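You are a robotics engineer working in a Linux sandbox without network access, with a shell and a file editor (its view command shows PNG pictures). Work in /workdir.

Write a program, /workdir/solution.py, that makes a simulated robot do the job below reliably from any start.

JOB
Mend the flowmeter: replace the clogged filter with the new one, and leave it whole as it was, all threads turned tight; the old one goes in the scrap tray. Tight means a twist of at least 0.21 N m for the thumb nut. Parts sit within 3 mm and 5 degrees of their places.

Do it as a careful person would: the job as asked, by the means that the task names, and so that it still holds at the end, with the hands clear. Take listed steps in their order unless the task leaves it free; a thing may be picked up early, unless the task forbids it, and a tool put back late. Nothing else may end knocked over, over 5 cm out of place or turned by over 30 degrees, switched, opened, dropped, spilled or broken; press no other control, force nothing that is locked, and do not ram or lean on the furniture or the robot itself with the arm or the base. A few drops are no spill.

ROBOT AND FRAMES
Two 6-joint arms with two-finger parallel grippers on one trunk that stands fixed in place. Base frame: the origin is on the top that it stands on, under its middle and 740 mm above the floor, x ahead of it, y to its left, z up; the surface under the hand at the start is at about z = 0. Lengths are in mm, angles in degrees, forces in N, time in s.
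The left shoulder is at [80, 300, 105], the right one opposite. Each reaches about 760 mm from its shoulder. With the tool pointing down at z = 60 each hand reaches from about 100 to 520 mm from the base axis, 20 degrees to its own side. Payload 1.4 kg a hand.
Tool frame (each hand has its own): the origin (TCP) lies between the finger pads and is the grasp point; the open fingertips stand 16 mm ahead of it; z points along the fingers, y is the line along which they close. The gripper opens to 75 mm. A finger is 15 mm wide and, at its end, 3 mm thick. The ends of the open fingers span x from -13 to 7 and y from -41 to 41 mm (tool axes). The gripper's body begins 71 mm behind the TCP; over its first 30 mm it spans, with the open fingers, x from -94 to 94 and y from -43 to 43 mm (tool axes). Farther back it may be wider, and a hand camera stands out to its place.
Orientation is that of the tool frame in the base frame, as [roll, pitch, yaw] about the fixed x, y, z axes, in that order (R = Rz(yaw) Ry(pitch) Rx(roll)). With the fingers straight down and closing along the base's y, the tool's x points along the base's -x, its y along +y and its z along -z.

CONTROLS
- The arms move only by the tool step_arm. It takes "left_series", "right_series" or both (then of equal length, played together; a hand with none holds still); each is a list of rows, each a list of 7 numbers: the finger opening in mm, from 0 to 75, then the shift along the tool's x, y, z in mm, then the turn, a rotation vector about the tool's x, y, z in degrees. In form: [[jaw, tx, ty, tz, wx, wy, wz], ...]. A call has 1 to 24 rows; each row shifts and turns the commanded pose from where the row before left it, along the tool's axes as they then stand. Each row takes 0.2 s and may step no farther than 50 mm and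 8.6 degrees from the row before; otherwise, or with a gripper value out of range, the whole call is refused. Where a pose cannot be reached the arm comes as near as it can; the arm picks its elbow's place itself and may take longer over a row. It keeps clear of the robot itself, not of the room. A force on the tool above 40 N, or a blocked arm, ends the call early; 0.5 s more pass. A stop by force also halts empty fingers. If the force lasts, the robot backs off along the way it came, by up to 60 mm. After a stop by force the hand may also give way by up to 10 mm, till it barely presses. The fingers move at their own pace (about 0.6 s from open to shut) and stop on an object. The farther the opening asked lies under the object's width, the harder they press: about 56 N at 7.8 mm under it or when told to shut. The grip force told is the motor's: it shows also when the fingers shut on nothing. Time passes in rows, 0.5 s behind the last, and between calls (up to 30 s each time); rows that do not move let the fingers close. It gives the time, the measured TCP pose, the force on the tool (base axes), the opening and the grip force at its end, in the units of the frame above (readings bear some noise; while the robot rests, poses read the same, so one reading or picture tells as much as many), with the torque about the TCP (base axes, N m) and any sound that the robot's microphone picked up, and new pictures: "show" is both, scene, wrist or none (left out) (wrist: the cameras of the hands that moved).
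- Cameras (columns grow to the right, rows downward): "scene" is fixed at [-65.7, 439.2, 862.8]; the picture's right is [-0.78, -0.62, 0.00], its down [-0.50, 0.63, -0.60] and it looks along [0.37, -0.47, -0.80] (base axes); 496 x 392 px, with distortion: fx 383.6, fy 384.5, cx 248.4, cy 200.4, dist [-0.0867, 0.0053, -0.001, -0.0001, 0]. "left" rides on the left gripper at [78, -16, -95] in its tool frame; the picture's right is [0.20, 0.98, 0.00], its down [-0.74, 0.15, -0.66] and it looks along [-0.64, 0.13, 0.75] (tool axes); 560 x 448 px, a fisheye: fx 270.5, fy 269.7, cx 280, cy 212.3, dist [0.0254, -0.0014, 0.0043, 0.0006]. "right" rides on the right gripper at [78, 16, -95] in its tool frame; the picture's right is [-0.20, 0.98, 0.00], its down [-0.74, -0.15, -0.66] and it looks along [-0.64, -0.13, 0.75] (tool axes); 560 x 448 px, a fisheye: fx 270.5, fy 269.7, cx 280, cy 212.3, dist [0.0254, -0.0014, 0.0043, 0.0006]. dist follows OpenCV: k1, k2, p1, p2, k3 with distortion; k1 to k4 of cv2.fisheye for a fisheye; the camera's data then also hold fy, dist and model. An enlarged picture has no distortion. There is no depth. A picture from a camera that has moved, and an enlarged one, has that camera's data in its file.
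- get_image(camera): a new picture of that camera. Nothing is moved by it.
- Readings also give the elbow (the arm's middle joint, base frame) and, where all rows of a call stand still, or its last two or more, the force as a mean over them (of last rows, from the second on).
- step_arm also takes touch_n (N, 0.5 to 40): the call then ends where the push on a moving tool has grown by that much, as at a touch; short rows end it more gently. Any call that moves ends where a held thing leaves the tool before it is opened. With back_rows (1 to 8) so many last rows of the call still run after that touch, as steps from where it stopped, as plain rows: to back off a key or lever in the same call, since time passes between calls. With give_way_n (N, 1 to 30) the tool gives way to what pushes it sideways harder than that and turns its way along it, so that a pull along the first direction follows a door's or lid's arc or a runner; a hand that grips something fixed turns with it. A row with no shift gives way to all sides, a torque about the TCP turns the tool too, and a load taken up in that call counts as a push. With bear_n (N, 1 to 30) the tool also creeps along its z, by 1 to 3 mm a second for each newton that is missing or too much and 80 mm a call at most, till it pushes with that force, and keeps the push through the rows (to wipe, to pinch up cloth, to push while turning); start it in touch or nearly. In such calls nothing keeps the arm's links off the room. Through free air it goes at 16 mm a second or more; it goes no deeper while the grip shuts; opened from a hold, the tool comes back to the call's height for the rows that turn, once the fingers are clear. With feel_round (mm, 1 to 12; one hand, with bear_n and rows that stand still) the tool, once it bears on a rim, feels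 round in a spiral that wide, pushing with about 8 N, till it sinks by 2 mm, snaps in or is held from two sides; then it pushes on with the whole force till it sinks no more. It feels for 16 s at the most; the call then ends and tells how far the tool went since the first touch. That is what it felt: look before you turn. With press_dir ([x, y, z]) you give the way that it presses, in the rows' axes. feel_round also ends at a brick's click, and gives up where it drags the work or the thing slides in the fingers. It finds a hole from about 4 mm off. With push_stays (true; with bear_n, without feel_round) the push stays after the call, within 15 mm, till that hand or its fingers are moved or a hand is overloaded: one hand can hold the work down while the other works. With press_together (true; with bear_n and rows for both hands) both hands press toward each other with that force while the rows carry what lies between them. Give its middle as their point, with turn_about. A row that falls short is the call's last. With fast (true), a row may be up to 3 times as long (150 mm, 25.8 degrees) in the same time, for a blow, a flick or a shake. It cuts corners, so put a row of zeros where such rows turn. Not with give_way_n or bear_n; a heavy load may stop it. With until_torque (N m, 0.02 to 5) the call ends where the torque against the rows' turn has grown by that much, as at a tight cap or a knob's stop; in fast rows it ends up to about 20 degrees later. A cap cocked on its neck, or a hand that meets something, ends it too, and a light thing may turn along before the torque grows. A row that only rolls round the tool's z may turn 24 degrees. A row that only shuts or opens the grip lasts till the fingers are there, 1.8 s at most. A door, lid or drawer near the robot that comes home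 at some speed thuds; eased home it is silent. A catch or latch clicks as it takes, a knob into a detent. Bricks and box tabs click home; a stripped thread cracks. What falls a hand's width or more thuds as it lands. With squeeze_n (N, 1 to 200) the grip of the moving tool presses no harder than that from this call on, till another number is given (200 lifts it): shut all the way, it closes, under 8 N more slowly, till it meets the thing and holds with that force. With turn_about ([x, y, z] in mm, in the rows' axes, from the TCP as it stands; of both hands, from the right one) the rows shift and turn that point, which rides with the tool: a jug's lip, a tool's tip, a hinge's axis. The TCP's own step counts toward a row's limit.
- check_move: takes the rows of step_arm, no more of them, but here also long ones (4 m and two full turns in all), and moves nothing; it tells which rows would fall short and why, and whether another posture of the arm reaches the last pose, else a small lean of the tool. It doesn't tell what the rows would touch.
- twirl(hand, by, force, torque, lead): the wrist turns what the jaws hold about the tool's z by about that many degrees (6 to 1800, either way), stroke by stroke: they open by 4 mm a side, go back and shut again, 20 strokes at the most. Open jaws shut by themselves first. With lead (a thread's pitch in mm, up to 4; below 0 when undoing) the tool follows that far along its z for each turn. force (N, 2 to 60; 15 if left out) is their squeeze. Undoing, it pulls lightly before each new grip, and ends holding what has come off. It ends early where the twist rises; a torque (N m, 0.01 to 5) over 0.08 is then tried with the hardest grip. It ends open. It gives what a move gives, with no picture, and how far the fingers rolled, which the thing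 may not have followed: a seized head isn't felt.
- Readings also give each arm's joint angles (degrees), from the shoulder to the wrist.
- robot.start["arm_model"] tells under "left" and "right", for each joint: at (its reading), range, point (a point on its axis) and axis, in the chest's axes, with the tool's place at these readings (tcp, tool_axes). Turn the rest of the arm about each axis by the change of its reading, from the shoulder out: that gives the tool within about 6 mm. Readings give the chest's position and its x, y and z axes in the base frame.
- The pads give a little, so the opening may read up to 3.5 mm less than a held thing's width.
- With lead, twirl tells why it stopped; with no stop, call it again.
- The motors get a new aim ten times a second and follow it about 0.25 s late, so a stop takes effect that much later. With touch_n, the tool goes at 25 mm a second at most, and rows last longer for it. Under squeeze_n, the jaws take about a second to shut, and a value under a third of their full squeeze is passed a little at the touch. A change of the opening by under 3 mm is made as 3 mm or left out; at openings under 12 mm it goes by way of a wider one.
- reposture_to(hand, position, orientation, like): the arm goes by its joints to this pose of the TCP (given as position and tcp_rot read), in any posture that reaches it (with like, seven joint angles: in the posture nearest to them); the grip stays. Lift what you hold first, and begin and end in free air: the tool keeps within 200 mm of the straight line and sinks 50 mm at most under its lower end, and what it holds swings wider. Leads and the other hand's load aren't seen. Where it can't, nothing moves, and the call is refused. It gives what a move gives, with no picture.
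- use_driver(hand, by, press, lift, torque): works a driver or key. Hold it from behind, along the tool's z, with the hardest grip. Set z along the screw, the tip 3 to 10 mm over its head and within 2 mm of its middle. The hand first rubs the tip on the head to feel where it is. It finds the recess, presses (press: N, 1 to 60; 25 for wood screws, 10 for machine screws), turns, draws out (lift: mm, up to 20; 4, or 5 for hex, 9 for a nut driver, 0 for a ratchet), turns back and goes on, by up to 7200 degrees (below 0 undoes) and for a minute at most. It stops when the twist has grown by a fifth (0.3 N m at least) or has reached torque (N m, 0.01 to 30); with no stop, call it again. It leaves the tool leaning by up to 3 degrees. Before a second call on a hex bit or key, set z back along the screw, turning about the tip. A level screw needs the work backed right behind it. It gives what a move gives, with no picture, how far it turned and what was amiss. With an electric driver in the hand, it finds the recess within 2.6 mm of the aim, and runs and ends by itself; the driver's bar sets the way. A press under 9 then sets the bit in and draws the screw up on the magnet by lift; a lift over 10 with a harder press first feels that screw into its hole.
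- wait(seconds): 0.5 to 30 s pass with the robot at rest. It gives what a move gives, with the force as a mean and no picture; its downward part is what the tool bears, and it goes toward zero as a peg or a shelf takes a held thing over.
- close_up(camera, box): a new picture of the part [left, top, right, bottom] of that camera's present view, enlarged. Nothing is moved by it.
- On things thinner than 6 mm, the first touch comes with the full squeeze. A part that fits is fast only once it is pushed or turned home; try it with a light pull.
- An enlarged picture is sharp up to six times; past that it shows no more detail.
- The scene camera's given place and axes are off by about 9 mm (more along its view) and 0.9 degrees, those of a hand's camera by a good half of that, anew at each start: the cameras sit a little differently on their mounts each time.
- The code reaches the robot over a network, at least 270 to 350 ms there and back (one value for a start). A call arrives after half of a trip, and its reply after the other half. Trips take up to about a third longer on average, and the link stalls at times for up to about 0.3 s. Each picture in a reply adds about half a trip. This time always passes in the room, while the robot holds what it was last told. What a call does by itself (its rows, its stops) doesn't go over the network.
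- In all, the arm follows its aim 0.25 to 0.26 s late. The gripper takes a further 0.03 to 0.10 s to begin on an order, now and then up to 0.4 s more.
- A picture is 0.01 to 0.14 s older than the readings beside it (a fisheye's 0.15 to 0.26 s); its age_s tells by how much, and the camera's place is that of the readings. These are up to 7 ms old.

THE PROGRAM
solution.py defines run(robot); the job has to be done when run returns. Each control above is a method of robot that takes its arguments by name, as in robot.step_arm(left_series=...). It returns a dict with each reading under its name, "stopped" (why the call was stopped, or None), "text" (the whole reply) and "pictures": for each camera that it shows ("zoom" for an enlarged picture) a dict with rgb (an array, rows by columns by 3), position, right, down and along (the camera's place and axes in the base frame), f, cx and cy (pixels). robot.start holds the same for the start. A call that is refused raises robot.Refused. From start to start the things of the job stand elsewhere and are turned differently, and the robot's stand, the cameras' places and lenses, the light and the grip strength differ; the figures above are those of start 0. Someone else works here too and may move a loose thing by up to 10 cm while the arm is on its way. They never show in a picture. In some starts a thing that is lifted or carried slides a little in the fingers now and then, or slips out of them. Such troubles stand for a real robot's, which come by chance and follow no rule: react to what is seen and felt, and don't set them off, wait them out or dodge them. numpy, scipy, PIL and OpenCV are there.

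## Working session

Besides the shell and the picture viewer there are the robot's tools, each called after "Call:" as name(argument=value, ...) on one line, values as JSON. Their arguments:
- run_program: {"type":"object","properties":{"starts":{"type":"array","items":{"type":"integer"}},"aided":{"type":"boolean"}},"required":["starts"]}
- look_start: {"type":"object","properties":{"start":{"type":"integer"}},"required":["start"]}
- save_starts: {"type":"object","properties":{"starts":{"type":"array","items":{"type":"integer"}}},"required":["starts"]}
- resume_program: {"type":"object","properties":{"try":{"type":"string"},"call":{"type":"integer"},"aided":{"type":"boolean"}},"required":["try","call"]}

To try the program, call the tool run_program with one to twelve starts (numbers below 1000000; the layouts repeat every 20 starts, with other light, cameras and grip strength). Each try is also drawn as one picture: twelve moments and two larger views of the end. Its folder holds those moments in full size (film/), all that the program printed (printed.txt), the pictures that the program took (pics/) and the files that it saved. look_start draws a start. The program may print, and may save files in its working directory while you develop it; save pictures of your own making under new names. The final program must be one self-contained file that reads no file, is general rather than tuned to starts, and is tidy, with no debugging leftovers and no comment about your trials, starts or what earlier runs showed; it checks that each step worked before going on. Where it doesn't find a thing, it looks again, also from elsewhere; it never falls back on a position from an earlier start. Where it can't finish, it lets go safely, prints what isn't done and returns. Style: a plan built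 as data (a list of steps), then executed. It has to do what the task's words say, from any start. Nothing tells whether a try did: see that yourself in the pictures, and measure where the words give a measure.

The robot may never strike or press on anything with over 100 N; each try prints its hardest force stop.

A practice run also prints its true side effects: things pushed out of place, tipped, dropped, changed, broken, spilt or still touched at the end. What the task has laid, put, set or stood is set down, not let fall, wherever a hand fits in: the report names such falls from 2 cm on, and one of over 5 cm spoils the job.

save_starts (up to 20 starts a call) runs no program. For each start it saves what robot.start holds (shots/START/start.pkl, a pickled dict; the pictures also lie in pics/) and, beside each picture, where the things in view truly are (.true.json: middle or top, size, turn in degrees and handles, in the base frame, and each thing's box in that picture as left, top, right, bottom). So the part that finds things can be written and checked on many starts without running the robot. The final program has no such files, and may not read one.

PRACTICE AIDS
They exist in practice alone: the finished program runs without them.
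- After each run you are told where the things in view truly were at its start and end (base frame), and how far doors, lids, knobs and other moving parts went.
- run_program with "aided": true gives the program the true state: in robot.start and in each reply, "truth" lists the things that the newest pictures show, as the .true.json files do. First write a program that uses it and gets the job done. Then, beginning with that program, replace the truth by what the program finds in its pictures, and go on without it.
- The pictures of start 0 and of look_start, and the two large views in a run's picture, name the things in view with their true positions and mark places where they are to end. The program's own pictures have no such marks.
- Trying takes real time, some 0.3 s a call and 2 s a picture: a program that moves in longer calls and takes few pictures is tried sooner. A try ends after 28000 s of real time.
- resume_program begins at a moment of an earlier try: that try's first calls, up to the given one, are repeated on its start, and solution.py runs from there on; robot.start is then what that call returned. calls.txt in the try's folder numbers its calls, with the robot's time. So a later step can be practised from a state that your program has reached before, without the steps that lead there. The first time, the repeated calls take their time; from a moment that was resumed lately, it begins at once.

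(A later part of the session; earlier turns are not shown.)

```bash
cd /workdir; cat src/6_job.py src/7_plan.py
```

```text
# ---------------------------------------------------------------- the job

NUDGES = [(0, 0, 0), (0, 0, 0), (0.8, 0.8, 1.5), (-0.8, -0.8, -1.5)]  # x, y, yaw
TIGHT = 0.32  # N m beyond the arm's own friction, with a reserve over the 0.21 N m asked for
BACKLASH = 8  # of each stroke, lost in the soft joints


class Job(Workplace):
    # -- carrying

    def let_go(self, part):
        hand = self.hand
        hand.held = None
        hand.grip(part.gap)
        hand.rise(part.height - part.grip_height + HEADROOM + 4)

    def take(self, part, goal, entry, keep_yaw):
        """Lifts a part in a grip that also suits its goal. Returns the goal, turned to suit the grip."""
        lying, yaw = part.posture == LYING, bearing(part.pose[:, 0])
        lift = 10 + max(part.seat[2] + part.entry - part.pose[2, 3], 0) * part.over_seat
        ends = [(apply(pose, [0, 0, part.grip_height]), up) for pose, up in ((part.pose, lift), (goal, entry + 10))]

        def misfit(before, after):
            return wrapped(bearing(goal[:, 0]) - yaw - after + before, 180 if lying else 360) * keep_yaw

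        def grips(hand):
            solids = self.solids(part)
            before, after = (hand.heading_to(tips) + SWINGS for tips, _ in ends)
            for tilt in TILTS:
                taking, giving = (self.room(hand, tips, tilt, part.gap, solids, (0, up)) for tips, up in ends)
                least = np.minimum(taking[:, None], giving)
                worth = np.minimum(least, 8) - (abs(SWINGS)[:, None] + abs(SWINGS)) / 90 - abs(tilt - 15) / 15
                worth[(least < 1.5) | (abs(misfit(before[:, None], after)) > 2.6)] = -np.inf
                worth[lying & (abs(wrapped(before - yaw, 180)) > 8)] = -np.inf
                for i, j in enumerate(worth.argmax(1)):
                    if worth[i, j] > -np.inf and (i % 3 == 0 or worth[i, j] == worth.max()):
                        poses = [reach_pose(tips, heading, tilt) for (tips, _), heading in zip(ends, (before[i], after[j]))]
                        yield worth[i, j], poses, (tilt, before[i], after[j])

        tilt, before, after = self.best(grips, 2)
        self.lift(part, before, tilt, lift)
        return frame(goal[:3, 3], rz(bearing(goal[:, 0]) if keep_yaw and not lying else yaw + after - before))

    def fetch(self, part, goal, entry, keep_yaw):
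        """Takes a part for a goal. If no hand reaches both ends, it is handed over by way of the table."""
        try:
            return self.take(part, goal, entry, keep_yaw)
        except OutOfReach:
            self.set_aside(part, self.free_spot(part))
            return self.take(part, goal, entry, keep_yaw)

    def lift(self, part, heading, tilt, rise):
        hand = self.hand
        hand.grip(part.gap)
        self.travel(hand.eased(reach_pose(apply(part.pose, [0, 0, part.height + HEADROOM + 2]), heading, tilt)))
        if length(part.pose[:2, 3]) < 120:
            self.look_at_meter()
        if not self.sight(part, hand, part.pose) and self.visible(part, hand, hand.pose) > 40:
            raise Failed(f"the {part.name} is no longer where it was")
        pose = reach_pose(apply(part.pose, [0, 0, part.grip_height]), heading, tilt)
        hand.ease_down(pose)
        hand.grip(0, part.squeeze)
        if abs(hand.sense("finger_gap") - part.width + 1.5) > 3.5:
            raise Failed(f"the fingers did not close on the {part.name}")
        hold, height = inverse(hand.pose) @ part.pose, hand.pose[2, 3]
        hold[1, 3] = 0
        hand.slide(raised(pose, 11), 4)
        if hand.pose[2, 3] < height + 2.5:
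            hand.slide(pose)
            raise Failed(f"the {part.name} does not come off")
        part.fixed, hand.held, hand.hold, hand.origin = False, part, hold, part.pose
        for step in np.linspace(11, rise + 3, int(rise / 15) + 2)[1:]:
            hand.slide(raised(pose, step), 5, learn=0.7)

    def press_down(self, pose, height):
        """Goes on down with a light push until the tool stops. Returns its height over a pose."""
        hand, last = self.hand, np.inf
        while last - height > 2 and height > -6:
            hand.slide(raised(pose, height - (7 if height > 3 else 5)), 3)
            last, height = height, hand.pose[2, 3] - pose[2, 3]
        return height

    def put(self, goal, entry):
        """Sets the held part down at its goal; where it meets a rim, it is lifted and tried again."""
        hand, part = self.hand, self.hand.held
        self.check_hold()
        self.travel(hand.eased(raised(goal @ inverse(hand.hold), entry + HEADROOM + 2)))
        lag = hand.lag
        for x, y, yaw in NUDGES:
            if length(goal[:2, 3]) < 120:
                self.look_at_meter()
            self.check_hold()
            pose = goal @ frame([x, y, 0], rz(yaw)) @ inverse(hand.hold)
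            hand.ease_down(raised(pose, entry + 4))
            height = self.press_down(pose, entry + 4)
            if height < (2 if entry else 3.5 + length(goal[:2, 3]) / 100):
                hand.slide(raised(pose, height - 1))
                part.pose = level(hand.pose @ hand.hold)
                return self.let_go(part)
            hand.lag = lag
            hand.slide(raised(pose, entry + HEADROOM + 8), 5)
        raise Failed(f"the {part.name} does not go down to its place")

    def lies_at(self, part, goal, within):
        """Looks whether a part is at a place; if it is not, finds out where it is."""
        if length(goal[:2, 3]) < 120 and length(self.hand.pose[:2, 3]) < 150:
            self.look_at_meter()
        if not (self.sight(part, self.hand, part.pose) and part.is_at(goal[:3, 3], within)):
            self.locate(part)
        return part.is_at(goal[:3, 3], within)

    def check_place(self, part, goal, within):
        if not self.lies_at(part, goal, within):
            raise Failed(f"the {part.name} is not in its place")

    def set_aside(self, part, goal):
        self.put(self.take(part, goal, 0, False), 0)
        self.check_place(part, goal, 8)

    def tip_over(self, part, site):
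        """Gives a tumbled part a quarter turn toward upright, swinging the tool along the site's x axis."""
        heading, foot_first = bearing(site[:, 0]), part.posture == INVERTED or part.pose[:, 0] @ site[:, 0] > 0
        tilts = TIPPING_TILTS[::1 if foot_first else -1]
        poses = [reach_pose(apply(site, [0, 0, part.grip_height]), heading, tilt) for tilt in tilts]
        self.best(lambda hand: [(1, poses, None)] if min(map(hand.margin, poses)) > 0 else [], 1)
        part.pose = frame(part.pose[:3, 3], rz(heading if foot_first else heading + 180))
        self.lift(part, heading, tilts[0], 20)
        hand, middle = self.hand, frame([0, 0, part.height / 2], ry(-90))
        part.assume(part.posture - 90)
        hand.hold = hand.hold @ middle @ frame([0, 0, -part.height / 2])
        self.check_hold()
        hand.origin = frame(site[:3, 3] + [0, 0, 2], (poses[1] @ hand.hold)[:3, :3])
        self.put(hand.origin, 0)
        part.dropped = part.posture == UPRIGHT

    def stand_up(self, part):
        """Sets a part on its foot again if it has tumbled."""
        site = None
        for _ in range(6):
            if part.posture == UPRIGHT:
                return
            site = self.tipping_site(part) if site is None else site
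            askew = part.posture == LYING and abs(part.pose[:, 1] @ site[:, 0]) > 0.25
            if askew or length(part.pose[:2, 3] - site[:2, 3]) > 15:
                self.put(self.fetch(part, site, 0, part.posture == LYING), 0)
            else:
                self.tip_over(part, site)
            self.locate(part)
        raise Failed(f"the {part.name} does not stand up")

    def park(self, nut):
        if nut.over_seat or not self.lies_at(nut, nut.bay, 8) or nut.posture != UPRIGHT:
            self.stand_up(nut)
            self.set_aside(nut, nut.bay)

    def clear_meter(self):
        """Makes sure that the nuts that wait on the meter are out of the way."""
        for nut in self.nuts:
            if length(nut.pose[:2, 3]) < 120:
                self.park(nut)

    def take_off(self, part):
        goal = self.free_spot(part)
        self.locate(part)
        if length(part.pose[:2, 3]) < 150:
            self.clear_meter()
            self.set_aside(part, goal)

    def install(self, part):
        """Lets a part down into its seat."""
        goal = frame(part.seat)
        self.locate(part)
        self.stand_up(part)
        if not part.is_at(part.seat):
            self.put(self.fetch(part, goal, part.entry, part.keep_yaw), part.entry)
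            self.check_place(part, goal, 2.5)

    def stack(self, part, below=None):
        """Fits a part into the meter, once the one below it is seen in its place."""
        if not part.is_at(part.seat):
            if below:
                self.install(below)
            self.clear_meter()
        self.install(part)
        if part is self.nozzle:
            part.pose, part.fixed = frame(part.seat), True

    def scrap(self, part):
        self.locate(self.tray)
        self.locate(part)
        if not self.in_tray(part):
            self.clear_meter()
            goal = self.fetch(part, raised(self.tray.pose, TRAY_FLOOR), 40, False)
            self.locate(self.tray)
            self.put(frame([*self.tray.pose[:2, 3], TRAY_FLOOR], goal[:3, :3]), 0)
            self.locate(self.tray)
            self.locate(part)
        if not self.in_tray(part):
            raise Failed(f"the {part.name} is not in the tray")

    def in_tray(self, part):
        return (abs(apply(inverse(self.tray.pose), part.pose[:3, 3])) < [52, 37, 12]).all()

    # -- threads

    def take_stance(self, nut, direction):
        """Puts the open fingers round a nut where they have the longest stroke. Returns that stroke."""
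        nut.fixed, nut.pose[:2, 3] = False, nut.seat[:2]
        tips = apply(nut.pose, [0, 0, nut.grip_height])
        low = np.r_[tips[:2], LUG_TOP + nut.grip_height]

        def strokes(hand):
            for tilt in TILTS:
                free = self.room(hand, low, tilt, nut.width + 8, self.solids(nut), (0, 20)) > 3
                bounds = np.flatnonzero(np.diff(np.r_[0, free, 0])).reshape(-1, 2) - [0, 1]
                for first, last in hand.heading_to(tips) + SWINGS[bounds]:
                    spare = max(last - first - 160, 0) / 2
                    if last - first >= 25:
                        worth = last - first - 2 * spare - abs(tilt - 20) / 10 + 5 * min(tilt, 0)
                        headings = np.linspace(first + spare, last - spare, 5)[::direction]
                        yield worth, [reach_pose(low, heading, tilt) for heading in headings], (tilt, *headings[[0, -1]])

        tilt, start, end = self.best(strokes, 60)
        hand, pose = self.hand, reach_pose(tips, start, tilt)
        hand.grip(nut.width + 10)
        self.travel(hand.eased(raised(pose, 32)))
        self.look_at_meter()
        hand.ease_down(pose)
        return tilt, start, end

    def arc(self, nut, tilt, start, end, step):
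        """The poses of the hand as it swings round a nut."""
        tips = apply(nut.pose, [0, 0, nut.grip_height])
        return [reach_pose(tips, heading, tilt) for heading in np.linspace(start, end, int(abs(end - start) / step) + 2)[1:]]

    def swing_back(self, nut, stance):
        """Lets go of a nut in mid-stroke and returns to the stroke's start."""
        hand, (tilt, start, end) = self.hand, stance
        heading = (start + end) / 2 + wrapped(bearing(hand.pose[:, 1]) - 90 - (start + end) / 2)
        hand.slide(reach_pose(apply(nut.pose, [0, 0, nut.grip_height]), heading, tilt))
        hand.grip(nut.width + 8)
        hand.move(self.arc(nut, tilt, heading, start, 15))

    def spin(self, nut, stance, turns, squeeze):
        """Turns a nut along its thread, stroke by stroke. On the way down it ends where the fingers slip."""
        hand, (tilt, start, end) = self.hand, stance
        shut, opened, gain = nut.width - 10, nut.width + 8, (abs(end - start) - BACKLASH) / 360
        for _ in range(int(np.ceil(turns / gain))):
            here = hand.command - hand.lag
            nut.pose[2, 3] = np.clip(nut.pose[2, 3] + PITCH * gain * np.sign(end - start), LUG_TOP, THREAD_TOP)
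            forth = hand.rows(self.arc(nut, tilt, start, end, 22), shut, 60, 25)
            there = forth[-1][1]
            back = hand.rows(self.arc(nut, tilt, end, start, 22), opened, 60, 25, there)
            stopped = hand.play([(shut, here), *forth, (shut, there), (opened, there), *back], 0.2, fast=True, squeeze_n=squeeze)
            if stopped and SLIPPED not in stopped:
                raise Failed(f"the {hand.side} arm was stopped: {stopped}")
            if stopped:
                self.swing_back(nut, stance)
                if end < start:
                    return

    def tighten(self, nut, stance):
        """Makes one slow stroke with a hard grip. Tells whether the nut held against it."""
        hand, (tilt, start, end) = self.hand, stance
        heading, twists = start - 8, [0]
        hand.move(self.arc(nut, tilt, start, heading, 4), learn=0)
        friction = max(hand.sense("torque")[2], 0)
        hand.grip(0, 50)
        while not (tight := max(twists) > 1.6 * TIGHT or np.sum(np.array(twists) > TIGHT) > 2) and heading > end:
            heading, last = heading - (7 if twists[-1] < 0.12 else 4), heading
            hand.move(self.arc(nut, tilt, last, heading, 8), learn=0)
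            twists.append(hand.sense("torque")[2] - friction)
        self.swing_back(nut, stance)
        return tight

    def remove_nut(self, nut):
        nut.fixed, nut.bay = False, frame([*polar(68, bearing(nut.seat) + 60), DISC_TOP])
        if length(nut.bay[:2, 3] - self.nearer_hand().foot[:2, 3]) < 175:
            nut.bay = self.free_spot(nut)
        self.locate(nut)
        if nut.over_seat:
            self.spin(nut, self.take_stance(nut, 1), (THREAD_TOP - nut.pose[2, 3]) / PITCH + 0.8, 60)
            self.let_go(nut)
            self.locate(nut)
        self.park(nut)

    def screw_on(self, nut):
        self.locate(nut)
        if not nut.over_seat or nut.posture != UPRIGHT:
            self.install(nut)
        stance = self.take_stance(nut, -1)
        self.spin(nut, stance, (nut.pose[2, 3] - LUG_TOP) / PITCH + 0.6, 25)
        tight = any(self.tighten(nut, stance) for _ in range(3))
        self.let_go(nut)
        self.check_place(nut, frame([*nut.seat[:2], LUG_TOP]), 2)
        if not tight:
            raise Failed(f"the {nut.name} is not tight yet")
        nut.pose, nut.fixed = frame([*nut.seat[:2], LUG_TOP]), True

    # -- beginning and end

    def raise_hands(self):
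        for self.hand in self.hands:
            self.hand.rise(max(180 - self.hand.pose[2, 3], 0))
            self.hand.synchronise()
            self.rest()

    def find_meter(self):
        """Moves the world frame to the meter."""
        for camera in self.viewpoints():
            if (seen := self.spot_meter(camera)) is not None:
                meter = level(inverse(camera.view) @ seen)
                meter[2, 3] = 0
                self.scene.mount = seen if camera is self.scene else self.scene.mount @ meter
                return self.move_robot(inverse(meter), self.hands)
        raise Failed("the flowmeter is not to be seen")

    def find(self, part):
        if not any(self.spot(part, camera) for camera in self.viewpoints()):
            raise Failed(f"the {part.name} is not to be seen")

    def calibrate(self):
        hand = self.nearer_hand()
        self.use(hand)
        shift = hand.foot[:2, 3] - apply(self.posts.pose, FOOT[hand.side])[:2]
        self.move_robot(frame([*shift, 0]), self.usable_hands()[1:])

    def recover(self, trouble):
        """Empties the hand and gets it clear after a step has failed."""
        hand, part = self.hand, self.hand.held
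        if isinstance(trouble, Lost):
            part.pose, part.dropped, hand.held = level(hand.pose @ hand.hold), not part.period, None
            part.pose[2, 3] = from_above(self.solids(part), part.pose[None, :2, 3])[0][0]
        elif part:
            return self.put(hand.origin, part.entry * (length(hand.origin[:2, 3] - part.seat[:2]) < 6))
        elif hand.sense("grasp_force") > 5:
            hand.grip(min(hand.sense("finger_gap") + 12, 75))
        hand.rise(40)
        hand.synchronise()
        hand.grip(75)
        if part:
            self.locate(part)

    def drop_out(self):
        """Sets down what the hand still holds, straight below it."""
        hand = self.hand
        hand.play(hand.rows(line(hand.aim, raised(hand.aim, -(hand.pose @ hand.hold)[2, 3] - 5)), hand.jaw), touch_n=6)
        self.let_go(hand.held)


# ---------------------------------------------------------------- the plan

ATTEMPTS = 6


def plan(job):
    """The steps, each as (what it does, action, its arguments...)."""
    return [("raise the hands", job.raise_hands),
            ("find the flowmeter", job.find_meter),
            ("calibrate the nearer arm", job.calibrate),
            *((f"find the {part.name}", job.find, part) for part in (job.new_filter, job.tray)),
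            *((f"take off {nut.name}", job.remove_nut, nut) for nut in job.nuts),
            *((f"take off the {part.name}", job.take_off, part) for part in (job.nozzle, job.straightener)),
            ("put the clogged filter in the scrap tray", job.scrap, job.old_filter),
            ("fit the new filter", job.stack, job.new_filter),
            ("fit the flow straightener", job.stack, job.straightener, job.new_filter),
            ("fit the inlet nozzle", job.stack, job.nozzle, job.straightener),
            *((f"screw {nut.name} on tight", job.screw_on, nut) for nut in job.nuts),
            ("take the hand away", job.rest)]


def attempt(job, action, *arguments):
    """Runs an action. Returns what went wrong, if anything did."""
    try:
        action(*arguments)
    except (Failed, job.scene.robot.Refused) as trouble:
        print(f"Trouble: {trouble}")
        return trouble
    return None


def execute(job, steps):
    """Runs the steps in order, each until it has worked. Returns those that are not done."""
    for index, (_, *step) in enumerate(steps):
        for _ in range(ATTEMPTS):
            trouble = attempt(job, *step)
            if trouble is None:
                break
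            for _ in range(2):
                trouble = trouble and attempt(job, job.recover, trouble)
            if job.hand.held:
                attempt(job, job.drop_out)
        else:
            attempt(job, job.rest)
            return steps[index:]
    return []


def run(robot):
    job = Job(robot)
    undone = execute(job, plan(job))
    print("Not done: " + "; ".join(step[0] for step in undone) if undone else "The flowmeter is mended.")
```

```bash
cd /workdir; cat src/1_geometry.py src/3_models.py; cat dev/w.py
```

```text
"""Replaces the clogged filter of the flowmeter.

Lengths are in mm and angles in degrees, except in twists, whose turns are in radians. Poses are
4 x 4 matrices. The world frame stands on the table under the middle of the meter, with x toward
the outlet. Things are found by fitting the outlines of simple solids to the pictures; the same
fits calibrate each arm against the meter. plan(), at the end, lists the steps.
"""
import re
from dataclasses import dataclass, field, replace
from functools import cache

import cv2
import numpy as np
from scipy.ndimage import binary_closing, distance_transform_edt, gaussian_filter1d, map_coordinates
from scipy.spatial import ConvexHull
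from scipy.spatial.transform import Rotation


class Failed(Exception):
    """A step could not be done."""


class OutOfReach(Failed):
    """Neither hand can do what is asked."""


class Lost(Failed):
    """The held part has left the fingers."""


# ---------------------------------------------------------------- geometry

def turn(vector):
    return cv2.Rodrigues(np.asarray(vector, float))[0]


def rx(angle):
    return turn([np.radians(angle), 0, 0])


def ry(angle):
    return turn([0, np.radians(angle), 0])


def rz(angle):
    return turn([0, 0, np.radians(angle)])


def frame(position=(0, 0, 0), axes=np.eye(3)):
    pose = np.eye(4)
    pose[:3, :3], pose[:3, 3] = axes, position
    return pose


def inverse(pose):
    return frame(-pose[:3, :3].T @ pose[:3, 3], pose[:3, :3].T)


def apply(pose, points):
    return np.asarray(points, float) @ pose[:3, :3].T + pose[:3, 3]


def raised(pose, height):
    return frame([0, 0, height]) @ pose


def twist(vector):
    return frame(vector[:3], turn(vector[3:]))


def untwist(pose):
    return np.r_[pose[:3, 3], Rotation.from_matrix(pose[:3, :3]).as_rotvec()]


def length(vector):
    return np.linalg.norm(vector, axis=-1)


def unit(vector):
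    return vector / np.maximum(length(vector), 1e-9)[..., None]


def bearing(vector):
    return np.degrees(np.arctan2(vector[1], vector[0]))


def polar(radius, angle):
    return radius * rz(angle)[:2, 0]


def wrapped(angle, period=360):
    return (angle + period / 2) % period - period / 2


def lean(pose):
    """The angle between a pose's z axis and the vertical."""
    return np.degrees(np.arccos(np.clip(pose[2, 2], -1, 1)))


def level(pose):
    """The pose stood upright."""
    return frame(pose[:3, 3], rz(bearing(pose[:, 0])))


def spread(mm, degrees):
    """The information matrix of a twist that is known to these standard deviations."""
    return np.diag(np.r_[np.broadcast_to(mm, 3), np.radians(np.broadcast_to(degrees, 3))] ** -2.0)


def line(start, end, step=10):
    """Poses along the straight way from one pose to another, the first left out."""
    shift, swing = end[:3, 3] - start[:3, 3], untwist(inverse(start) @ end)[3:]
    count = int(max(length(shift) / step, np.degrees(length(swing)) / 8)) + 1
    return [frame(start[:3, 3] + shift * s, start[:3, :3] @ turn(swing * s)) for s in np.arange(1, count + 1) / count]


def reach_pose(tips, heading, tilt):
    """The tool with its fingertips at a point, tilted from straight down toward a heading."""
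    axes = rz(heading) @ ry(180 - tilt)
    return frame(np.asarray(tips, float) - axes @ FINGERTIPS, axes)


# ---------------------------------------------------------------- the arms' build

FINGERTIPS = np.array([1.5, 0, 16])
HAND_CAMERA = np.array([78, 0, -95])
FOOT = {"left": np.array([60, 300, 105.0]), "right": np.array([60, -300, 105.0])}
JOINT_LOW = np.array([-148, -88, 40, -88, -88, -118.0])
JOINT_HIGH = np.array([148, 118, 175, 88, 88, 118.0])
UPPER_ARM, FOREARM = 264, np.array([-60, 0, 245])
SHOULDER, WRIST, HAND = 20, 74, np.array([44, 0, 166.3])


def forward(joints):
    """The tool's pose, from the foot of the arm."""
    axes = rz(joints[0])
    position = axes[:, 0] * SHOULDER
    for angle, link in zip(joints[1:4], ([0, 0, UPPER_ARM], FOREARM, [0, 0, WRIST])):
        axes = axes @ ry(angle)
        position = position + axes @ link
    axes = axes @ rx(joints[4]) @ rz(joints[5])
    return frame(position + axes @ HAND, axes)


def backward(pose):
    """The joint angles for a tool pose from the foot of the arm, or None if it is too far."""
    wrist = apply(pose, -HAND)
    swing = bearing(wrist)
    axes = rz(-swing) @ pose[:3, :3]
    yaw = np.degrees(np.arcsin(np.clip(-axes[1, 2], -1, 1)))
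    pitch = np.degrees(np.arctan2(axes[0, 2], axes[2, 2])) % 360
    roll = bearing((ry(pitch) @ rx(yaw)).T @ axes[:, 0])
    x, _, z = rz(-swing) @ wrist - ry(pitch)[:, 2] * WRIST - [SHOULDER, 0, 0]
    forearm = length(FOREARM)
    cosine = (x * x + z * z - UPPER_ARM ** 2 - forearm ** 2) / (2 * UPPER_ARM * forearm)
    if abs(cosine) > 1:
        return None
    bend = np.arccos(cosine)
    shoulder = bearing([z, x]) - bearing([UPPER_ARM + forearm * cosine, forearm * np.sin(bend)])
    elbow = np.degrees(bend) + bearing([FOREARM[2], -FOREARM[0]])
    return np.array([swing, shoulder, elbow, pitch - shoulder - elbow, yaw, roll])


# ---------------------------------------------------------------- shapes of things

def box(xs, ys, zs):
    return [(x, y, z) for x in xs for y in ys for z in zs]


# Cross-sections of a finger from tip to root, with y counted from the face of its pad.
FINGER = np.array([[(7, 0, 16), (7, 2.72, 16), (-5.6, 2.45, 16), (-5.6, 0, 16)],
                   [(7.1, 0, -11.2), (7.1, 7.5, -11.2), (-28.8, 4.5, -11.2), (-28.8, 0.75, -11.2)],
                   [(7.3, 3, -54), (7.3, 25.1, -54), (-65.2, 15, -54), (-65.2, 1.9, -54)]])


def hand_solids(gap):
    fingers = [Block((FINGER[k:k + 2].reshape(-1, 3) + [0, gap / 2 + 0.16, 0]) * [1, side, 1], BLACK)
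               for side in (-1, 1) for k in (0, 1)]
    return fingers + [Block(box((-94, 10), (-75, 75), (-52, -95)), UNKNOWN, edges=False)]


def hand_points(gap):
    """Points on the fingers, the gripper's body and its camera, for checking clearance."""
    sections = np.vstack([np.linspace(FINGER[0], FINGER[1], 7), np.linspace(FINGER[1], FINGER[2], 8)[1:]])
    finger = np.linspace(sections, np.roll(sections, 1, 1), 4, endpoint=False).reshape(-1, 3) + [0, gap / 2, 0]
    body = box(np.linspace(-94, 10, 8), np.linspace(-43, 43, 7), [-71]) + box([-94], (-30, 0, 30), [-52])
    camera = box(np.linspace(10, 70, 4), (-20, 0, 20), [-90]) + box((62, 78, 94), (-32, -11, 11, 32), (-80, -110))
    return np.vstack([finger, finger * [1, -1, 1], body, camera])


STUD_ANGLES = (0, 120, 240)
STUDS = [polar(68, angle) for angle in STUD_ANGLES]
DISC_TOP, LUG_TOP, STUD_TOP = 56, 62, 84.5
PITCH, THREAD_TOP = 1.25, 70
BODY = [Block([(sx * x, sy * y, z) for sx in (-1, 1) for sy in (-1, 1)
               for x, y, z in ((90.6, 90.6, 0), (95, 90.6, 4.4), (90.6, 95, 4.4),
                               (95, 90.6, 45.6), (90.6, 95, 45.6), (90.6, 90.6, 50))], BLUE),
        Round(89.85, 50, DISC_TOP, METAL, shaded=True),
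        Block(box((-18, 18), (-122, 122), (0, 5)), UNKNOWN, edges=False),
        Block(box((90, 130), (-18, 18), (6, 44)), UNKNOWN, edges=False),
        Block(box((-95.5, -90), (-80, 80), (11, 36)), UNKNOWN, edges=False)]
BODY += [Round(4, DISC_TOP, STUD_TOP, UNKNOWN, stud, edges=False) for stud in STUDS]
NUT = [Round(14, 5, 15.8, BRASS), Round(9, 0, 5, BRASS)]
NOZZLE = [Round(29, 0, 74, METAL, shaded=True)] + [Round(14, 0, 6, METAL, stud, shaded=True) for stud in STUDS]
NOZZLE += [Block(box((25, 60), (-11.2, 11.2), (0, 6)), METAL, shaded=True).moved(frame(axes=rz(angle)))
           for angle in STUD_ANGLES]
STRAIGHTENER = [Round(24, 4, 34, TEAL, shaded=True), Round(20.3, 30, 34.02, METAL)]
NEW_FILTER = [Round(24, 0.6, 27.2, YELLOW, shaded=True)]
OLD_FILTER = [Round(24, 22, 27.2, DIRT, shaded=True), Round(23.5, 0.6, 22, BLACK)]
TRAY_FLOOR = 4
TRAY = [Block(box((-79, 79), (-64, 64), (0, TRAY_FLOOR)), RED)]
TRAY += [Block(np.array(wall) * [side, side, 1], RED) for side in (-1, 1)
         for wall in (box((71, 79), (-64, 64), (0, 40)), box((-79, 79), (56, 64), (0, 40)))]
POSTS = [Round(42, 0, 150, UNKNOWN, foot[:2], edges=False) for foot in FOOT.values()]
POSTS += [Round(55, 0, 700, UNKNOWN, edges=False)]


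UPRIGHT, LYING, INVERTED = 0, 90, 180  # a lying part has its foot toward x


def tumbled(shape, posture):
    """The solids of a round part in a posture."""
    if posture == UPRIGHT:
        return shape
    height, radius = max(solid.top for solid in shape), shape[0].radius
    if posture == INVERTED:
        return [replace(solid, bottom=height - solid.top, top=height - solid.bottom) for solid in shape]
    return [Block([(height / 2 - z, *(polar(solid.radius, angle) + [0, radius])) for angle in range(0, 360, 15)
                   for z in (solid.bottom, solid.top)], solid.paint) for solid in shape]


@dataclass(eq=False)
class Part:
    """A thing on the table. Its frame lies under its middle; its first solid is the one to grip."""
    name: str
    shape: list  # its solids when it stands upright
    pose: np.ndarray = None
    fixed: bool = False  # it sits fast in its place in the meter
    period: float = 0  # of its symmetry, if it is not round
    seat: tuple = None  # where it comes to rest when it is let down into the meter
    bay: np.ndarray = None  # the pose in which it waits while the meter is open
    entry: float = 0  # the height over its seat from which it is guided
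    keep_yaw: bool = False
    waist: float = 0  # the height of the fingertips that grip it standing
    squeeze: float = 20
    face: tuple = None  # two radii, and the posture in which its top is plain between them
    dropped: bool = False  # its posture is in doubt

    def __post_init__(self):
        self.assume(UPRIGHT)

    def assume(self, posture):
        self.posture, self.solids = posture, tumbled(self.shape, posture)
        self.points = np.vstack([solid.corners for solid in self.solids])
        self.height, self.radius = self.points[:, 2].max(), length(self.points[:, :2]).max()

    @property
    def width(self):
        return 2 * self.shape[0].radius

    @property
    def gap(self):
        return min(self.width + 12, 75)

    @property
    def grip_height(self):
        return self.width / 2 - 4 if self.posture == LYING else self.waist

    @property
    def over_seat(self):
        return length(self.pose[:2, 3] - self.seat[:2]) < 6

    def placed(self):
        return [solid.moved(self.pose) for solid in self.solids]

    def way_up(self, picture, top):
        """The posture of the standing part, judged from its upper face, whose pose in the camera is given."""
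        if self.face is None:
            return UPRIGHT
        *radii, plain = self.face
        spokes = [[(*polar(radius, angle), 0) for radius in np.arange(*radii, 0.5)] for angle in range(0, 360, 10)]
        return plain if picture.pattern(apply(top, spokes)) < 0.125 else INVERTED - plain

    def is_at(self, place, within=2.5):
        return length(self.pose[:2, 3] - place[:2]) < within and abs(self.pose[2, 3] - place[2]) < within


def clearance(points, solids):
    """The least distance of points (of each set of them, if there are several) from solids and the table."""
    return np.min([points[..., 2]] + [solid.distance(points) for solid in solids], 0).min(-1)


# dev wrapper: logging, truth, state saving
import sys,pickle,time,functools
import main as M
from main import *
np.set_printoptions(precision=1,suppress=True,linewidth=200)
T00=time.time(); LOG=[]; OUT=open('trace.txt','w'); S=dict(calls=0,t=0,truth={},job=None,meter=None,depth=0)
def say(*a): print('%6.1f'%S['t'],' '*S['depth'],*a,file=OUT,flush=True)
class Spy:
    def __init__(s,robot): s.r=robot; s.start=robot.start; s.Refused=robot.Refused
    def __getattr__(s,n):
        f=getattr(s.r,n)
        def g(**kw):
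            r=f(**kw); S['calls']+=1; S['t']=r.get('time_s',S['t'])
            if r.get('truth'): S['now']=r['truth']
            if r.get('stopped') or 'out of reach' in r['text']: say('!!',n,r['stopped'],[l for l in r['text'].split('\n') if not l.startswith(('right_','left_','chest','time'))])
            elif 'sound' in r['text'] or 'heard' in r['text']: say('!!',[l for l in r['text'].split('\n') if not l.startswith(('right_','left_','chest','time'))])
            return r
        return g
def truth(part):
    if S['meter'] is None or 'now' not in S: return None
    L=[t for t in S['now'] if part.name.startswith(t['name']) and 'centre' in t]
    if not L: return None
    return L
def versus(part,pose):
    L=truth(part)
    if not L: return ''
    c=apply(pose,[17 if 'nozzle' in part.name else 0,0,20 if 'tray' in part.name else part.height/2])
    t=min(L,key=lambda t:length(np.array(t['centre'])-S['meter']-c))
    return 'err%s yaw %s tilt %s'%(c-(np.array(t['centre'])-S['meter']),t['yaw']+90,t['tilt'])
_fit=M.fit
def fit(picture,solids,guess,others,known,search):
    r=_fit(picture,solids,guess,others,known,search)
    LOG.append(dict(t=S['t'],pic={**picture.__dict__,'rgb':cv2.imencode('.jpg',picture.rgb.astype(np.uint8),[1,95])[1]},solids=solids,guess=guess,others=others,known=known,search=search,fit=r,who=sys._getframe(1).f_code.co_name))
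    S['fit']='#%d share %.2f n %d'%(len(LOG)-1,r.share,r.count); return r
M.fit=fit
def hook(cls,name,after=None):
    f=getattr(cls,name)
    def g(self,*a,**k):
        if not after: say(name,*[x.name for x in a if isinstance(x,Part)]); S['depth']+=1
        S['fit']=''; old=self.hand.pose if cls is Job else None
        try: r=f(self,*a,**k)
        except Exception as e: say('EXC',name,repr(e)); raise
        finally:
            if not after: S['depth']-=1
        o=after and after(self,r,old,*a)
        if o: say(name,*o)
        return r
    setattr(cls,name,g)
def d6(T): v=untwist(T); return np.r_[v[:3],np.degrees(v[3:])]
hook(Job,'look_at_meter',lambda j,r,old:(r,S['fit'],d6(inverse(old)@j.hand.pose)))
hook(Job,'sight',lambda j,r,old,p,c,*a:(p.name,c.name,r,S['fit'],'P%d'%p.posture,*((p.pose[:3,3],'%.1f'%bearing(p.pose[:,0]),versus(p,p.pose)) if r else ())))
hook(Job,'check_hold',lambda j,r,old,*a:(r,S['fit'],(j.hand.pose@j.hand.hold)[:3,3],'lean %.1f'%lean(j.hand.pose@j.hand.hold),'yaw %.1f'%bearing((j.hand.pose@j.hand.hold)[:,0]),'hold',j.hand.hold[:3,3],versus(j.hand.held,j.hand.pose@j.hand.hold)))
hook(Job,'best',lambda j,r,old,*a:(j.hand.side,r and np.hstack([x for x in r if np.ndim(x)<2])))
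hook(Job,'spot_meter',lambda j,r,old,c:(c.name,r is not None,S['fit']))
hook(Job,'move_robot',lambda j,r,old,*a:(inverse(j.posts.pose)[:3,3],'%.1f'%bearing(inverse(j.posts.pose)[:,0]),S['meter']))
hook(Hand,'allows',lambda h,r,old,*a:('no',) if not r else None)
for n in ('free_spot','tipping_site'): hook(Job,n,lambda j,r,old,*a:(r[:3,3],bearing(r[:,0]).round()))
hook(Job,'travel',lambda j,r,old,g,*a:(j.hand.side,apply(g,FINGERTIPS),'off',j.hand.pose[:3,3]-g[:3,3],'lag',j.hand.lag))
hook(Hand,'ease_down',lambda h,r,old,p,*a:(apply(p,FINGERTIPS),'off',h.pose[:3,3]-p[:3,3]))
hook(Hand,'slide',lambda h,r,old,p,*a:(apply(p,FINGERTIPS),'off',h.pose[:3,3]-p[:3,3],'F',h.sense('wrist_force')) if sys._getframe(2).f_code.co_name!='ease_down' else None)
hook(Hand,'move',lambda h,r,old,p,*a:('tz',h.sense('torque')[2],'gap',h.sense('finger_gap'),'yawlag %.1f'%wrapped(bearing(h.pose[:,1])-bearing(p[-1][:,1])),'off',h.pose[:3,3]-p[-1][:3,3],'F',h.sense('wrist_force')) if sys._getframe(2).f_code.co_name=='tighten' else None)
hook(Hand,'grip',lambda h,r,old,*a:(a,h.sense('finger_gap'),h.sense('grasp_force')))
hook(Hand,'synchronise',lambda h,r,old,*a:(h.lag,))
hook(Hand,'calibrate_mount',lambda h,r,old,*a:(r,S['fit']))
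for n in 'locate use take_stance spin take put let_go tighten spot recover drop_out lies_at swing_back tip_over stand_up'.split(): hook(Job,n)
def cams(job): return job.hands+[job.scene]
def mark(job,tag):
    rb=job.scene.robot
    for h in cams(job): h.robot=None
    pickle.dump((job,S['calls'],S['meter'],tag),open(f"state_{S['calls']}.pkl",'wb'))
    for h in cams(job): h.robot=rb
    say('== MARK',tag,'call',S['calls'],'rt %.0f'%(time.time()-T00))
def finish(): pickle.dump(LOG,open('fits.pkl','wb'))
def go(robot,resume=None,last=None,extra=None):
    rb=Spy(robot); first=0
    if resume:
        job,S['calls'],S['meter'],(first,_)=pickle.load(open(f'/workdir/runs/{resume[0]}/state_{resume[1]}.pkl','rb'))
        for h in cams(job): h.robot=rb
        fresh=Job(rb)
        for a,b in zip(job.parts+job.hands,fresh.parts+fresh.hands):
            for k,v in b.__dict__.items():
                if k not in a.__dict__ or k in ('shape','waist','squeeze','marks','face'): a.__dict__[k]=v
            if isinstance(a,Part): a.assume(a.posture)
    else:
        tr={t['name']:t for t in robot.start.get('truth') or []}
        if 'inlet nozzle' in tr: S['meter']=((np.array(tr['inlet nozzle']['centre'])-[17,0,93])/10).round()*10
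        job=Job(rb)
    try:
        steps=plan(job)
        for i in range(first,last or len(steps)):
            mark(job,(i,steps[i][0]))
            if execute(job,steps[i:i+1]): print('NOT DONE',steps[i][0]); break
        else: mark(job,(last,'end')); print('done t=%.0f'%S['t'])
        if extra: extra(job)
    finally: finish()
    return job
PICS=[]
def shot(job,tag,around=None,radius=60):
    h=job.hand; p=h.picture(around,radius)
    PICS.append(dict(tag=tag,pic={**p.__dict__,'rgb':p.rgb.astype(np.uint8)},view=h.view,mount=h.mount,gap=h.sense('finger_gap'),truth=S.get('now'),meter=S['meter'],hold=h.hold)); pickle.dump(PICS,open('shots.pkl','wb'))
def tour(job,tag,at,radius,views=((0,10,45),(60,25,35),(-60,25,35),(0,40,20))):
    h=job.hand; at=np.array(at,float)
    for swing,tilt,up in views:
        job.travel(h.eased(reach_pose(at+[0,0,up+radius/2],h.heading_to(at)+swing,tilt)))
        if length(at[:2])<120: job.look_at_meter()
        shot(job,tag,at,radius)
_pat=Picture.pattern
def pattern(p,pts): r=_pat(p,pts); say('pattern %.3f'%r); return r
Picture.pattern=pattern
def views(job,part,tag):
    job.locate(part); h=job.hand; solids=job.solids()
    tips=apply(part.pose,[0,0,part.height+30]); n=0
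    for swing,tilt in ((0,10),(60,25),(-60,-10),(0,40),(-50,25),(70,-20)):
        pose=reach_pose(tips,h.heading_to(tips)+swing,tilt)
        if h.margin(pose)<3 or clearance(apply(pose,hand_points(h.jaw)),solids)<10 or not job.approachable(pose): continue
        job.travel(pose); shot(job,(part.name,tag,swing,tilt),apply(part.pose,[0,0,part.height/2]),part.radius+part.height/2+9); PICS[-1].update(pose=part.pose,others=job.bodies(h,part))
    shot(job,(part.name,tag,'whole')); PICS[-1].update(pose=part.pose,others=job.bodies(h,part))
    job.rest(); c=job.scene
    for p in (c.picture(),c.picture(apply(part.pose,[0,0,part.height/2]),part.radius+part.height/2+30)):
        PICS.append(dict(tag=(part.name,tag,'scene'),pic={**p.__dict__,'rgb':p.rgb.astype(np.uint8)},view=c.view,pose=part.pose,others=job.bodies(c,part),truth=S.get('now'),meter=S['meter']))
    pickle.dump(PICS,open('shots.pkl','wb'))
    job.locate(part)
def inject(robot,odds,most=3):
    """dev only: lets held parts fall in mid-carry"""
    rng=np.random.default_rng(int(abs(robot.start['left_position'][0]*977+robot.start['right_position'][1]*131))+int(time.time())%1000); left=[most]; _t=Job.travel
    def travel(j,goal):
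        h=j.hand; names=[f.f_code.co_name for f in (sys._getframe(k) for k in range(1,7))]
        if h.held and left[0] and 'recover' not in names and 'tip_over' not in names and rng.random()<odds.get(h.held.name.split()[1],0):
            left[0]-=1; P=line(h.aim,goal,10); P=P[rng.integers(len(P))].copy(); tip=apply(P,FINGERTIPS); tip[2]=rng.uniform(150,170) if length(tip[:2])<190 else rng.uniform(90,130)
            _t(j,h.eased(reach_pose(tip,h.heading_to(tip)+rng.choice([-70,70]),rng.choice([-35,50]))))
            say('!! INJECTED DROP',h.held.name,(h.pose@h.hold)[:3,3],'lean %d'%lean(h.pose@h.hold)); w=h.held.width
            h.play([(w+14,h.command-h.lag)]); h.grip(0)
        _t(j,goal)
    Job.travel=travel
```

```bash
cd /workdir; for s in 21 38; do echo == $s; grep -n "Trouble\|INJECTED" runs/032_start$s/trace.txt | head -30; done; ls runs/032_start21 | head -30
```

```text
== 21
86: 266.2   !! INJECTED DROP thumb nut 1 [ 65.1   4.1 148.7] lean 36
== 38
364: 917.2   !! INJECTED DROP clogged filter [  -1.8 -318.5   97.4] lean 47
614:1241.6   !! INJECTED DROP thumb nut 1 [ 66.2  -2.2 163.6] lean 37
671:1327.1   !! INJECTED DROP thumb nut 1 [ 62.7   3.6 162. ] lean 40
calls.txt
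film
film.png
fits.pkl
pics
printed.txt
solution.py
state_0.pkl
state_33.pkl
state_52.pkl
state_56.pkl
state_65.pkl
state_8.pkl
trace.txt
```

```bash
cd /workdir; sed -n 60,170p runs/032_start21/trace.txt | grep -v "allows\|use$" | cut -c1-190
```

```text
 131.3   ease_down [68.   0.  68.8] off [-0.7  0.2 -1.2]
 131.3  spin thumb nut 1
 226.3  let_go thumb nut 1
 227.4   grip (40,) 39.8 0.0
 228.7  locate thumb nut 1
 228.7   best left [-60]
 232.5   travel left [ 68.    0.  115.8] off [-1.4 -0.3  0.3] lag [-0.1 -0.8  0.7 -0.2  0.1  0.3]
 234.0   look_at_meter True #42 share 1.00 n 203 [-0.2 -0.  -0.   0.1  0.   0. ]
 234.0   sight thumb nut 1 left True #43 share 0.94 n 150 P0 [67.9 -0.1 69.9] 0.0 err[-0.1 -0.1 -0.2] yaw 202.0 tilt 0
 234.0  stand_up thumb nut 1
 234.0  take thumb nut 1
 234.0   best left [ 5.  -7.9 16.3]
 238.5   grip (40,) 39.8 0.1
 243.7   travel left [ 67.9  -0.1 102.7] off [-0.1 -1.5  0. ] lag [-0.  -0.7  0.6 -0.2  0.1  0.1]
 245.2   look_at_meter True #44 share 0.96 n 143 [-0.3 -1.   0.2  0.1  0.1  0. ]
 245.2   sight thumb nut 1 left True #45 share 0.83 n 58 P0 [66.3 -0.3 71.5] 0.0 err[-1.7 -0.3  1.4] yaw 202.0 tilt 0
 250.2   ease_down [66.3 -0.3 78. ] off [-0.3 -0.5  0.9]
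 254.3   grip (0, 20) 25.7 16.4
 256.0   slide [66.3 -0.3 89. ] off [ 0.2 -1.1 -1.2] F [4.6, -0.3, 0.3]
 257.6   slide [66.3 -0.3 97.2] off [ 0.4 -0.3 -0.9] F [2.1, -0.4, 0.1]
 258.9   slide [ 66.3  -0.3 105.5] off [0.6 0.7 1.6] F [4.1, -0.5, 2.1]
 258.9  put
 260.4   check_hold True #46 share 0.90 n 81 [68.1 -1.  96.2] lean 0.4 yaw -0.0 hold [ 0.1 -0.  25.6] err[ 0.  -1.   0.1] yaw 194.0 tilt 0
 266.2   travel left [ 62.4   7.4 159.9] off [ 0.9  0.9 -2.6] lag [-0.  -0.6  0.4  0.3  0.3  0.1]
 266.2   !! INJECTED DROP thumb nut 1 [ 65.1   4.1 148.7] lean 36
 269.0   EXC grip Lost('the thumb nut 1 slipped from the fingers')
 269.0   EXC put Lost('the thumb nut 1 slipped from the fingers')
 269.0  recover
 271.6   synchronise [ 0.1 -0.3  0.1  0.2  0.3  0.4]
 273.2   grip (75,) 74.9 0.0
 273.2   locate thumb nut 1
 273.2    best left [60]
 277.0    travel left [ 64.3   3.6 107.8] off [-1.8 -0.1  0.3] lag [ 0.  -0.4  0.3 -0.1  0.   0.2]
 278.7    look_at_meter True #47 share 0.90 n 208 [-0.6  0.8  0.4  0.1  0.2 -0. ]
 278.7    sight thumb nut 1 left False #61 share 0.11 n 19 P0
 278.7    spot thumb nut 1
 278.7     sight thumb nut 1 left False #75 share 0.37 n 25 P0
 278.7     pattern 0.036
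 278.7     sight thumb nut 1 left True #89 share 0.78 n 38 P0 [127.6  35.5   0.9] 56.8 err[-0.4 -0.5  0.8] yaw -51.0 tilt 0
 278.7    EXC best OutOfReach('neither hand can get there')
 294.4    travel left [-188.4  251.8  174. ] off [-0.   1.2 -0.2] lag [-0.  -0.4  0.1  0.2 -0.  -0.1]
 294.4    spot thumb nut 1
 294.4     pattern 0.016
 294.4     sight thumb nut 1 scene True #103 share 0.60 n 34 P0 [128.7  35.5   1. ] 56.8 err[ 0.7 -0.5  0.9] yaw -51.0 tilt 0
 294.4    EXC best OutOfReach('neither hand can get there')
 303.3    travel left [-139.3 -109.8  174. ] off [-0.1  2.7  2.3] lag [-0.3 -0.1  0.   0.1 -0.1 -0.2]
 303.3    spot thumb nut 1
 304.8     pattern 0.046
 304.8     sight thumb nut 1 left True #117 share 0.95 n 19 P0 [-30.  -60.1  58.1] 56.8 err[ 4.  -1.1 -4. ] yaw 0.0 tilt 0
 304.8    best left [-40]
 311.8    travel left [-30.  -60.1 101.8] off [-1.6 -1.5  2.2] lag [-0.   0.2 -0.1  0.1  0.  -0.1]
 313.2    look_at_meter True #118 share 0.84 n 225 [-0.5 -0.  -0.2  0.1  0.   0. ]
 313.2    pattern 0.048
 313.2    sight thumb nut 1 left True #132 share 0.00 n 0 P0 [-33.7 -59.   61.8] 56.7 err[ 0.3 -0.  -0.3] yaw 0.0 tilt 0
 313.2  locate thumb nut 1
 313.2   best left [-60]
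 321.5   travel left [-33.7 -59.  107.6] off [0.  1.2 1.6] lag [ 0.  -0.3  0.  -0.   0.  -0.2]
 323.0   look_at_meter True #133 share 0.87 n 176 [ 0.7 -0.4  0.4  0.1  0.2  0. ]
 323.0   sight thumb nut 1 left True #134 share 0.77 n 138 P0 [-34.4 -57.3  64.5] 56.7 err[-0.4  1.7  2.4] yaw 0.0 tilt 0
 323.0  lies_at thumb nut 1
 323.0   look_at_meter True #135 share 0.87 n 163 [ 0.1 -0.  -0.  -0.   0.   0. ]
 323.0   sight thumb nut 1 left True #136 share 0.75 n 71 P0 [-33.8 -59.   62.3] 56.7 err[ 0.2 -0.   0.2] yaw 0.0 tilt 0
 323.0   locate thumb nut 1
 323.0    best left [-60]
 329.0    travel left [-33.8 -59.  108.1] off [-0.   1.2  1. ] lag [-0.1 -0.3  0.1 -0.2  0.1 -0.2]
 330.5    look_at_meter True #137 share 0.88 n 180 [-0.  -0.  -0.1 -0.   0.   0. ]
 330.5    sight thumb nut 1 left True #138 share 0.75 n 78 P0 [-33.9 -59.2  61.9] 56.7 err[ 0.1 -0.2 -0.2] yaw 0.0 tilt 0
 330.5  stand_up thumb nut 1
 330.5  take thumb nut 1
 330.5   best left [  5.  -72.3  16.3]
 335.6   grip (40,) 39.8 0.2
 338.4   travel left [-33.9 -59.2  94.7] off [ 0.3 -0.3  4.5] lag [-0.3 -0.   0.2 -0.2 -0.3 -0.3]
 339.8   look_at_meter True #139 share 0.90 n 225 [ 0.6  0.1 -0.   0.  -0.  -0.1]
 339.8   sight thumb nut 1 left True #140 share 0.87 n 82 P0 [-33.8 -59.6  61.7] 56.7 err[ 0.2 -0.6 -0.4] yaw 0.0 tilt 0
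 344.9   ease_down [-33.8 -59.6  68.2] off [-0.4 -0.3  0.1]
 347.0   grip (0, 20) 26.2 15.6
 348.6   slide [-33.8 -59.6  79.2] off [ -0.3   0.1 -11.4] F [0.4, 0.3, -7.2]
 349.8   slide [-33.8 -59.6  68.2] off [ 0.5  0.4 -0.9] F [1.4, -0.9, 3.2]
 349.8   EXC take Failed('the thumb nut 1 does not come off')
 349.8  recover
 351.3   grip (37.9,) 37.9 0.0
 353.8   synchronise [-0.2 -0.3 -0.3  0.2 -0.2 -0.1]
 355.1   grip (75,) 74.9 0.1
 355.1  locate thumb nut 1
 355.1   best left [-60]
 359.5   travel left [-33.8 -59.6 107.5] off [-0.   0.2  0.7] lag [ 0.1 -0.1 -0.1  0.1  0.2  0.1]
 361.0   look_at_meter True #141 share 0.90 n 200 [ 0.2 -0.5 -0.  -0.1  0.1 -0.1]
 361.0   sight thumb nut 1 left True #142 share 0.81 n 88 P0 [-33.8 -58.7  62.4] 56.7 err[0.2 0.3 0.3] yaw 0.0 tilt 0
 361.0  lies_at thumb nut 1
 361.0   look_at_meter True #143 share 0.90 n 203 [-0.  -0.1 -0.  -0.   0.   0. ]
 361.0   sight thumb nut 1 left True #144 share 0.91 n 89 P0 [-33.8 -59.   62.2] 56.7 err[0.2 0.  0.1] yaw 0.0 tilt 0
 361.0   locate thumb nut 1
 361.0    best left [-60]
 367.1    travel left [-33.8 -59.  108. ] off [-0.3  0.3  0.9] lag [ 0.  -0.  -0.3  0.1  0.2  0.1]
 368.6    look_at_meter True #145 share 0.89 n 201 [-0.  -0.1  0.1 -0.   0.   0. ]
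 368.6    sight thumb nut 1 left True #146 share 0.67 n 83 P0 [-34.  -59.   62.1] 56.7 err[ 0. -0.  0.] yaw 0.0 tilt 0
 368.6  stand_up thumb nut 1
 368.6  take thumb nut 1
 368.6   best left [  5.  -72.3  16.3]
 373.4   grip (40,) 40.1 0.1
 376.7   travel left [-34.  -59.   94.9] off [0.7 0.9 2.4] lag [-0.1  0.2 -0.3  0.1 -0.1 -0.2]
```

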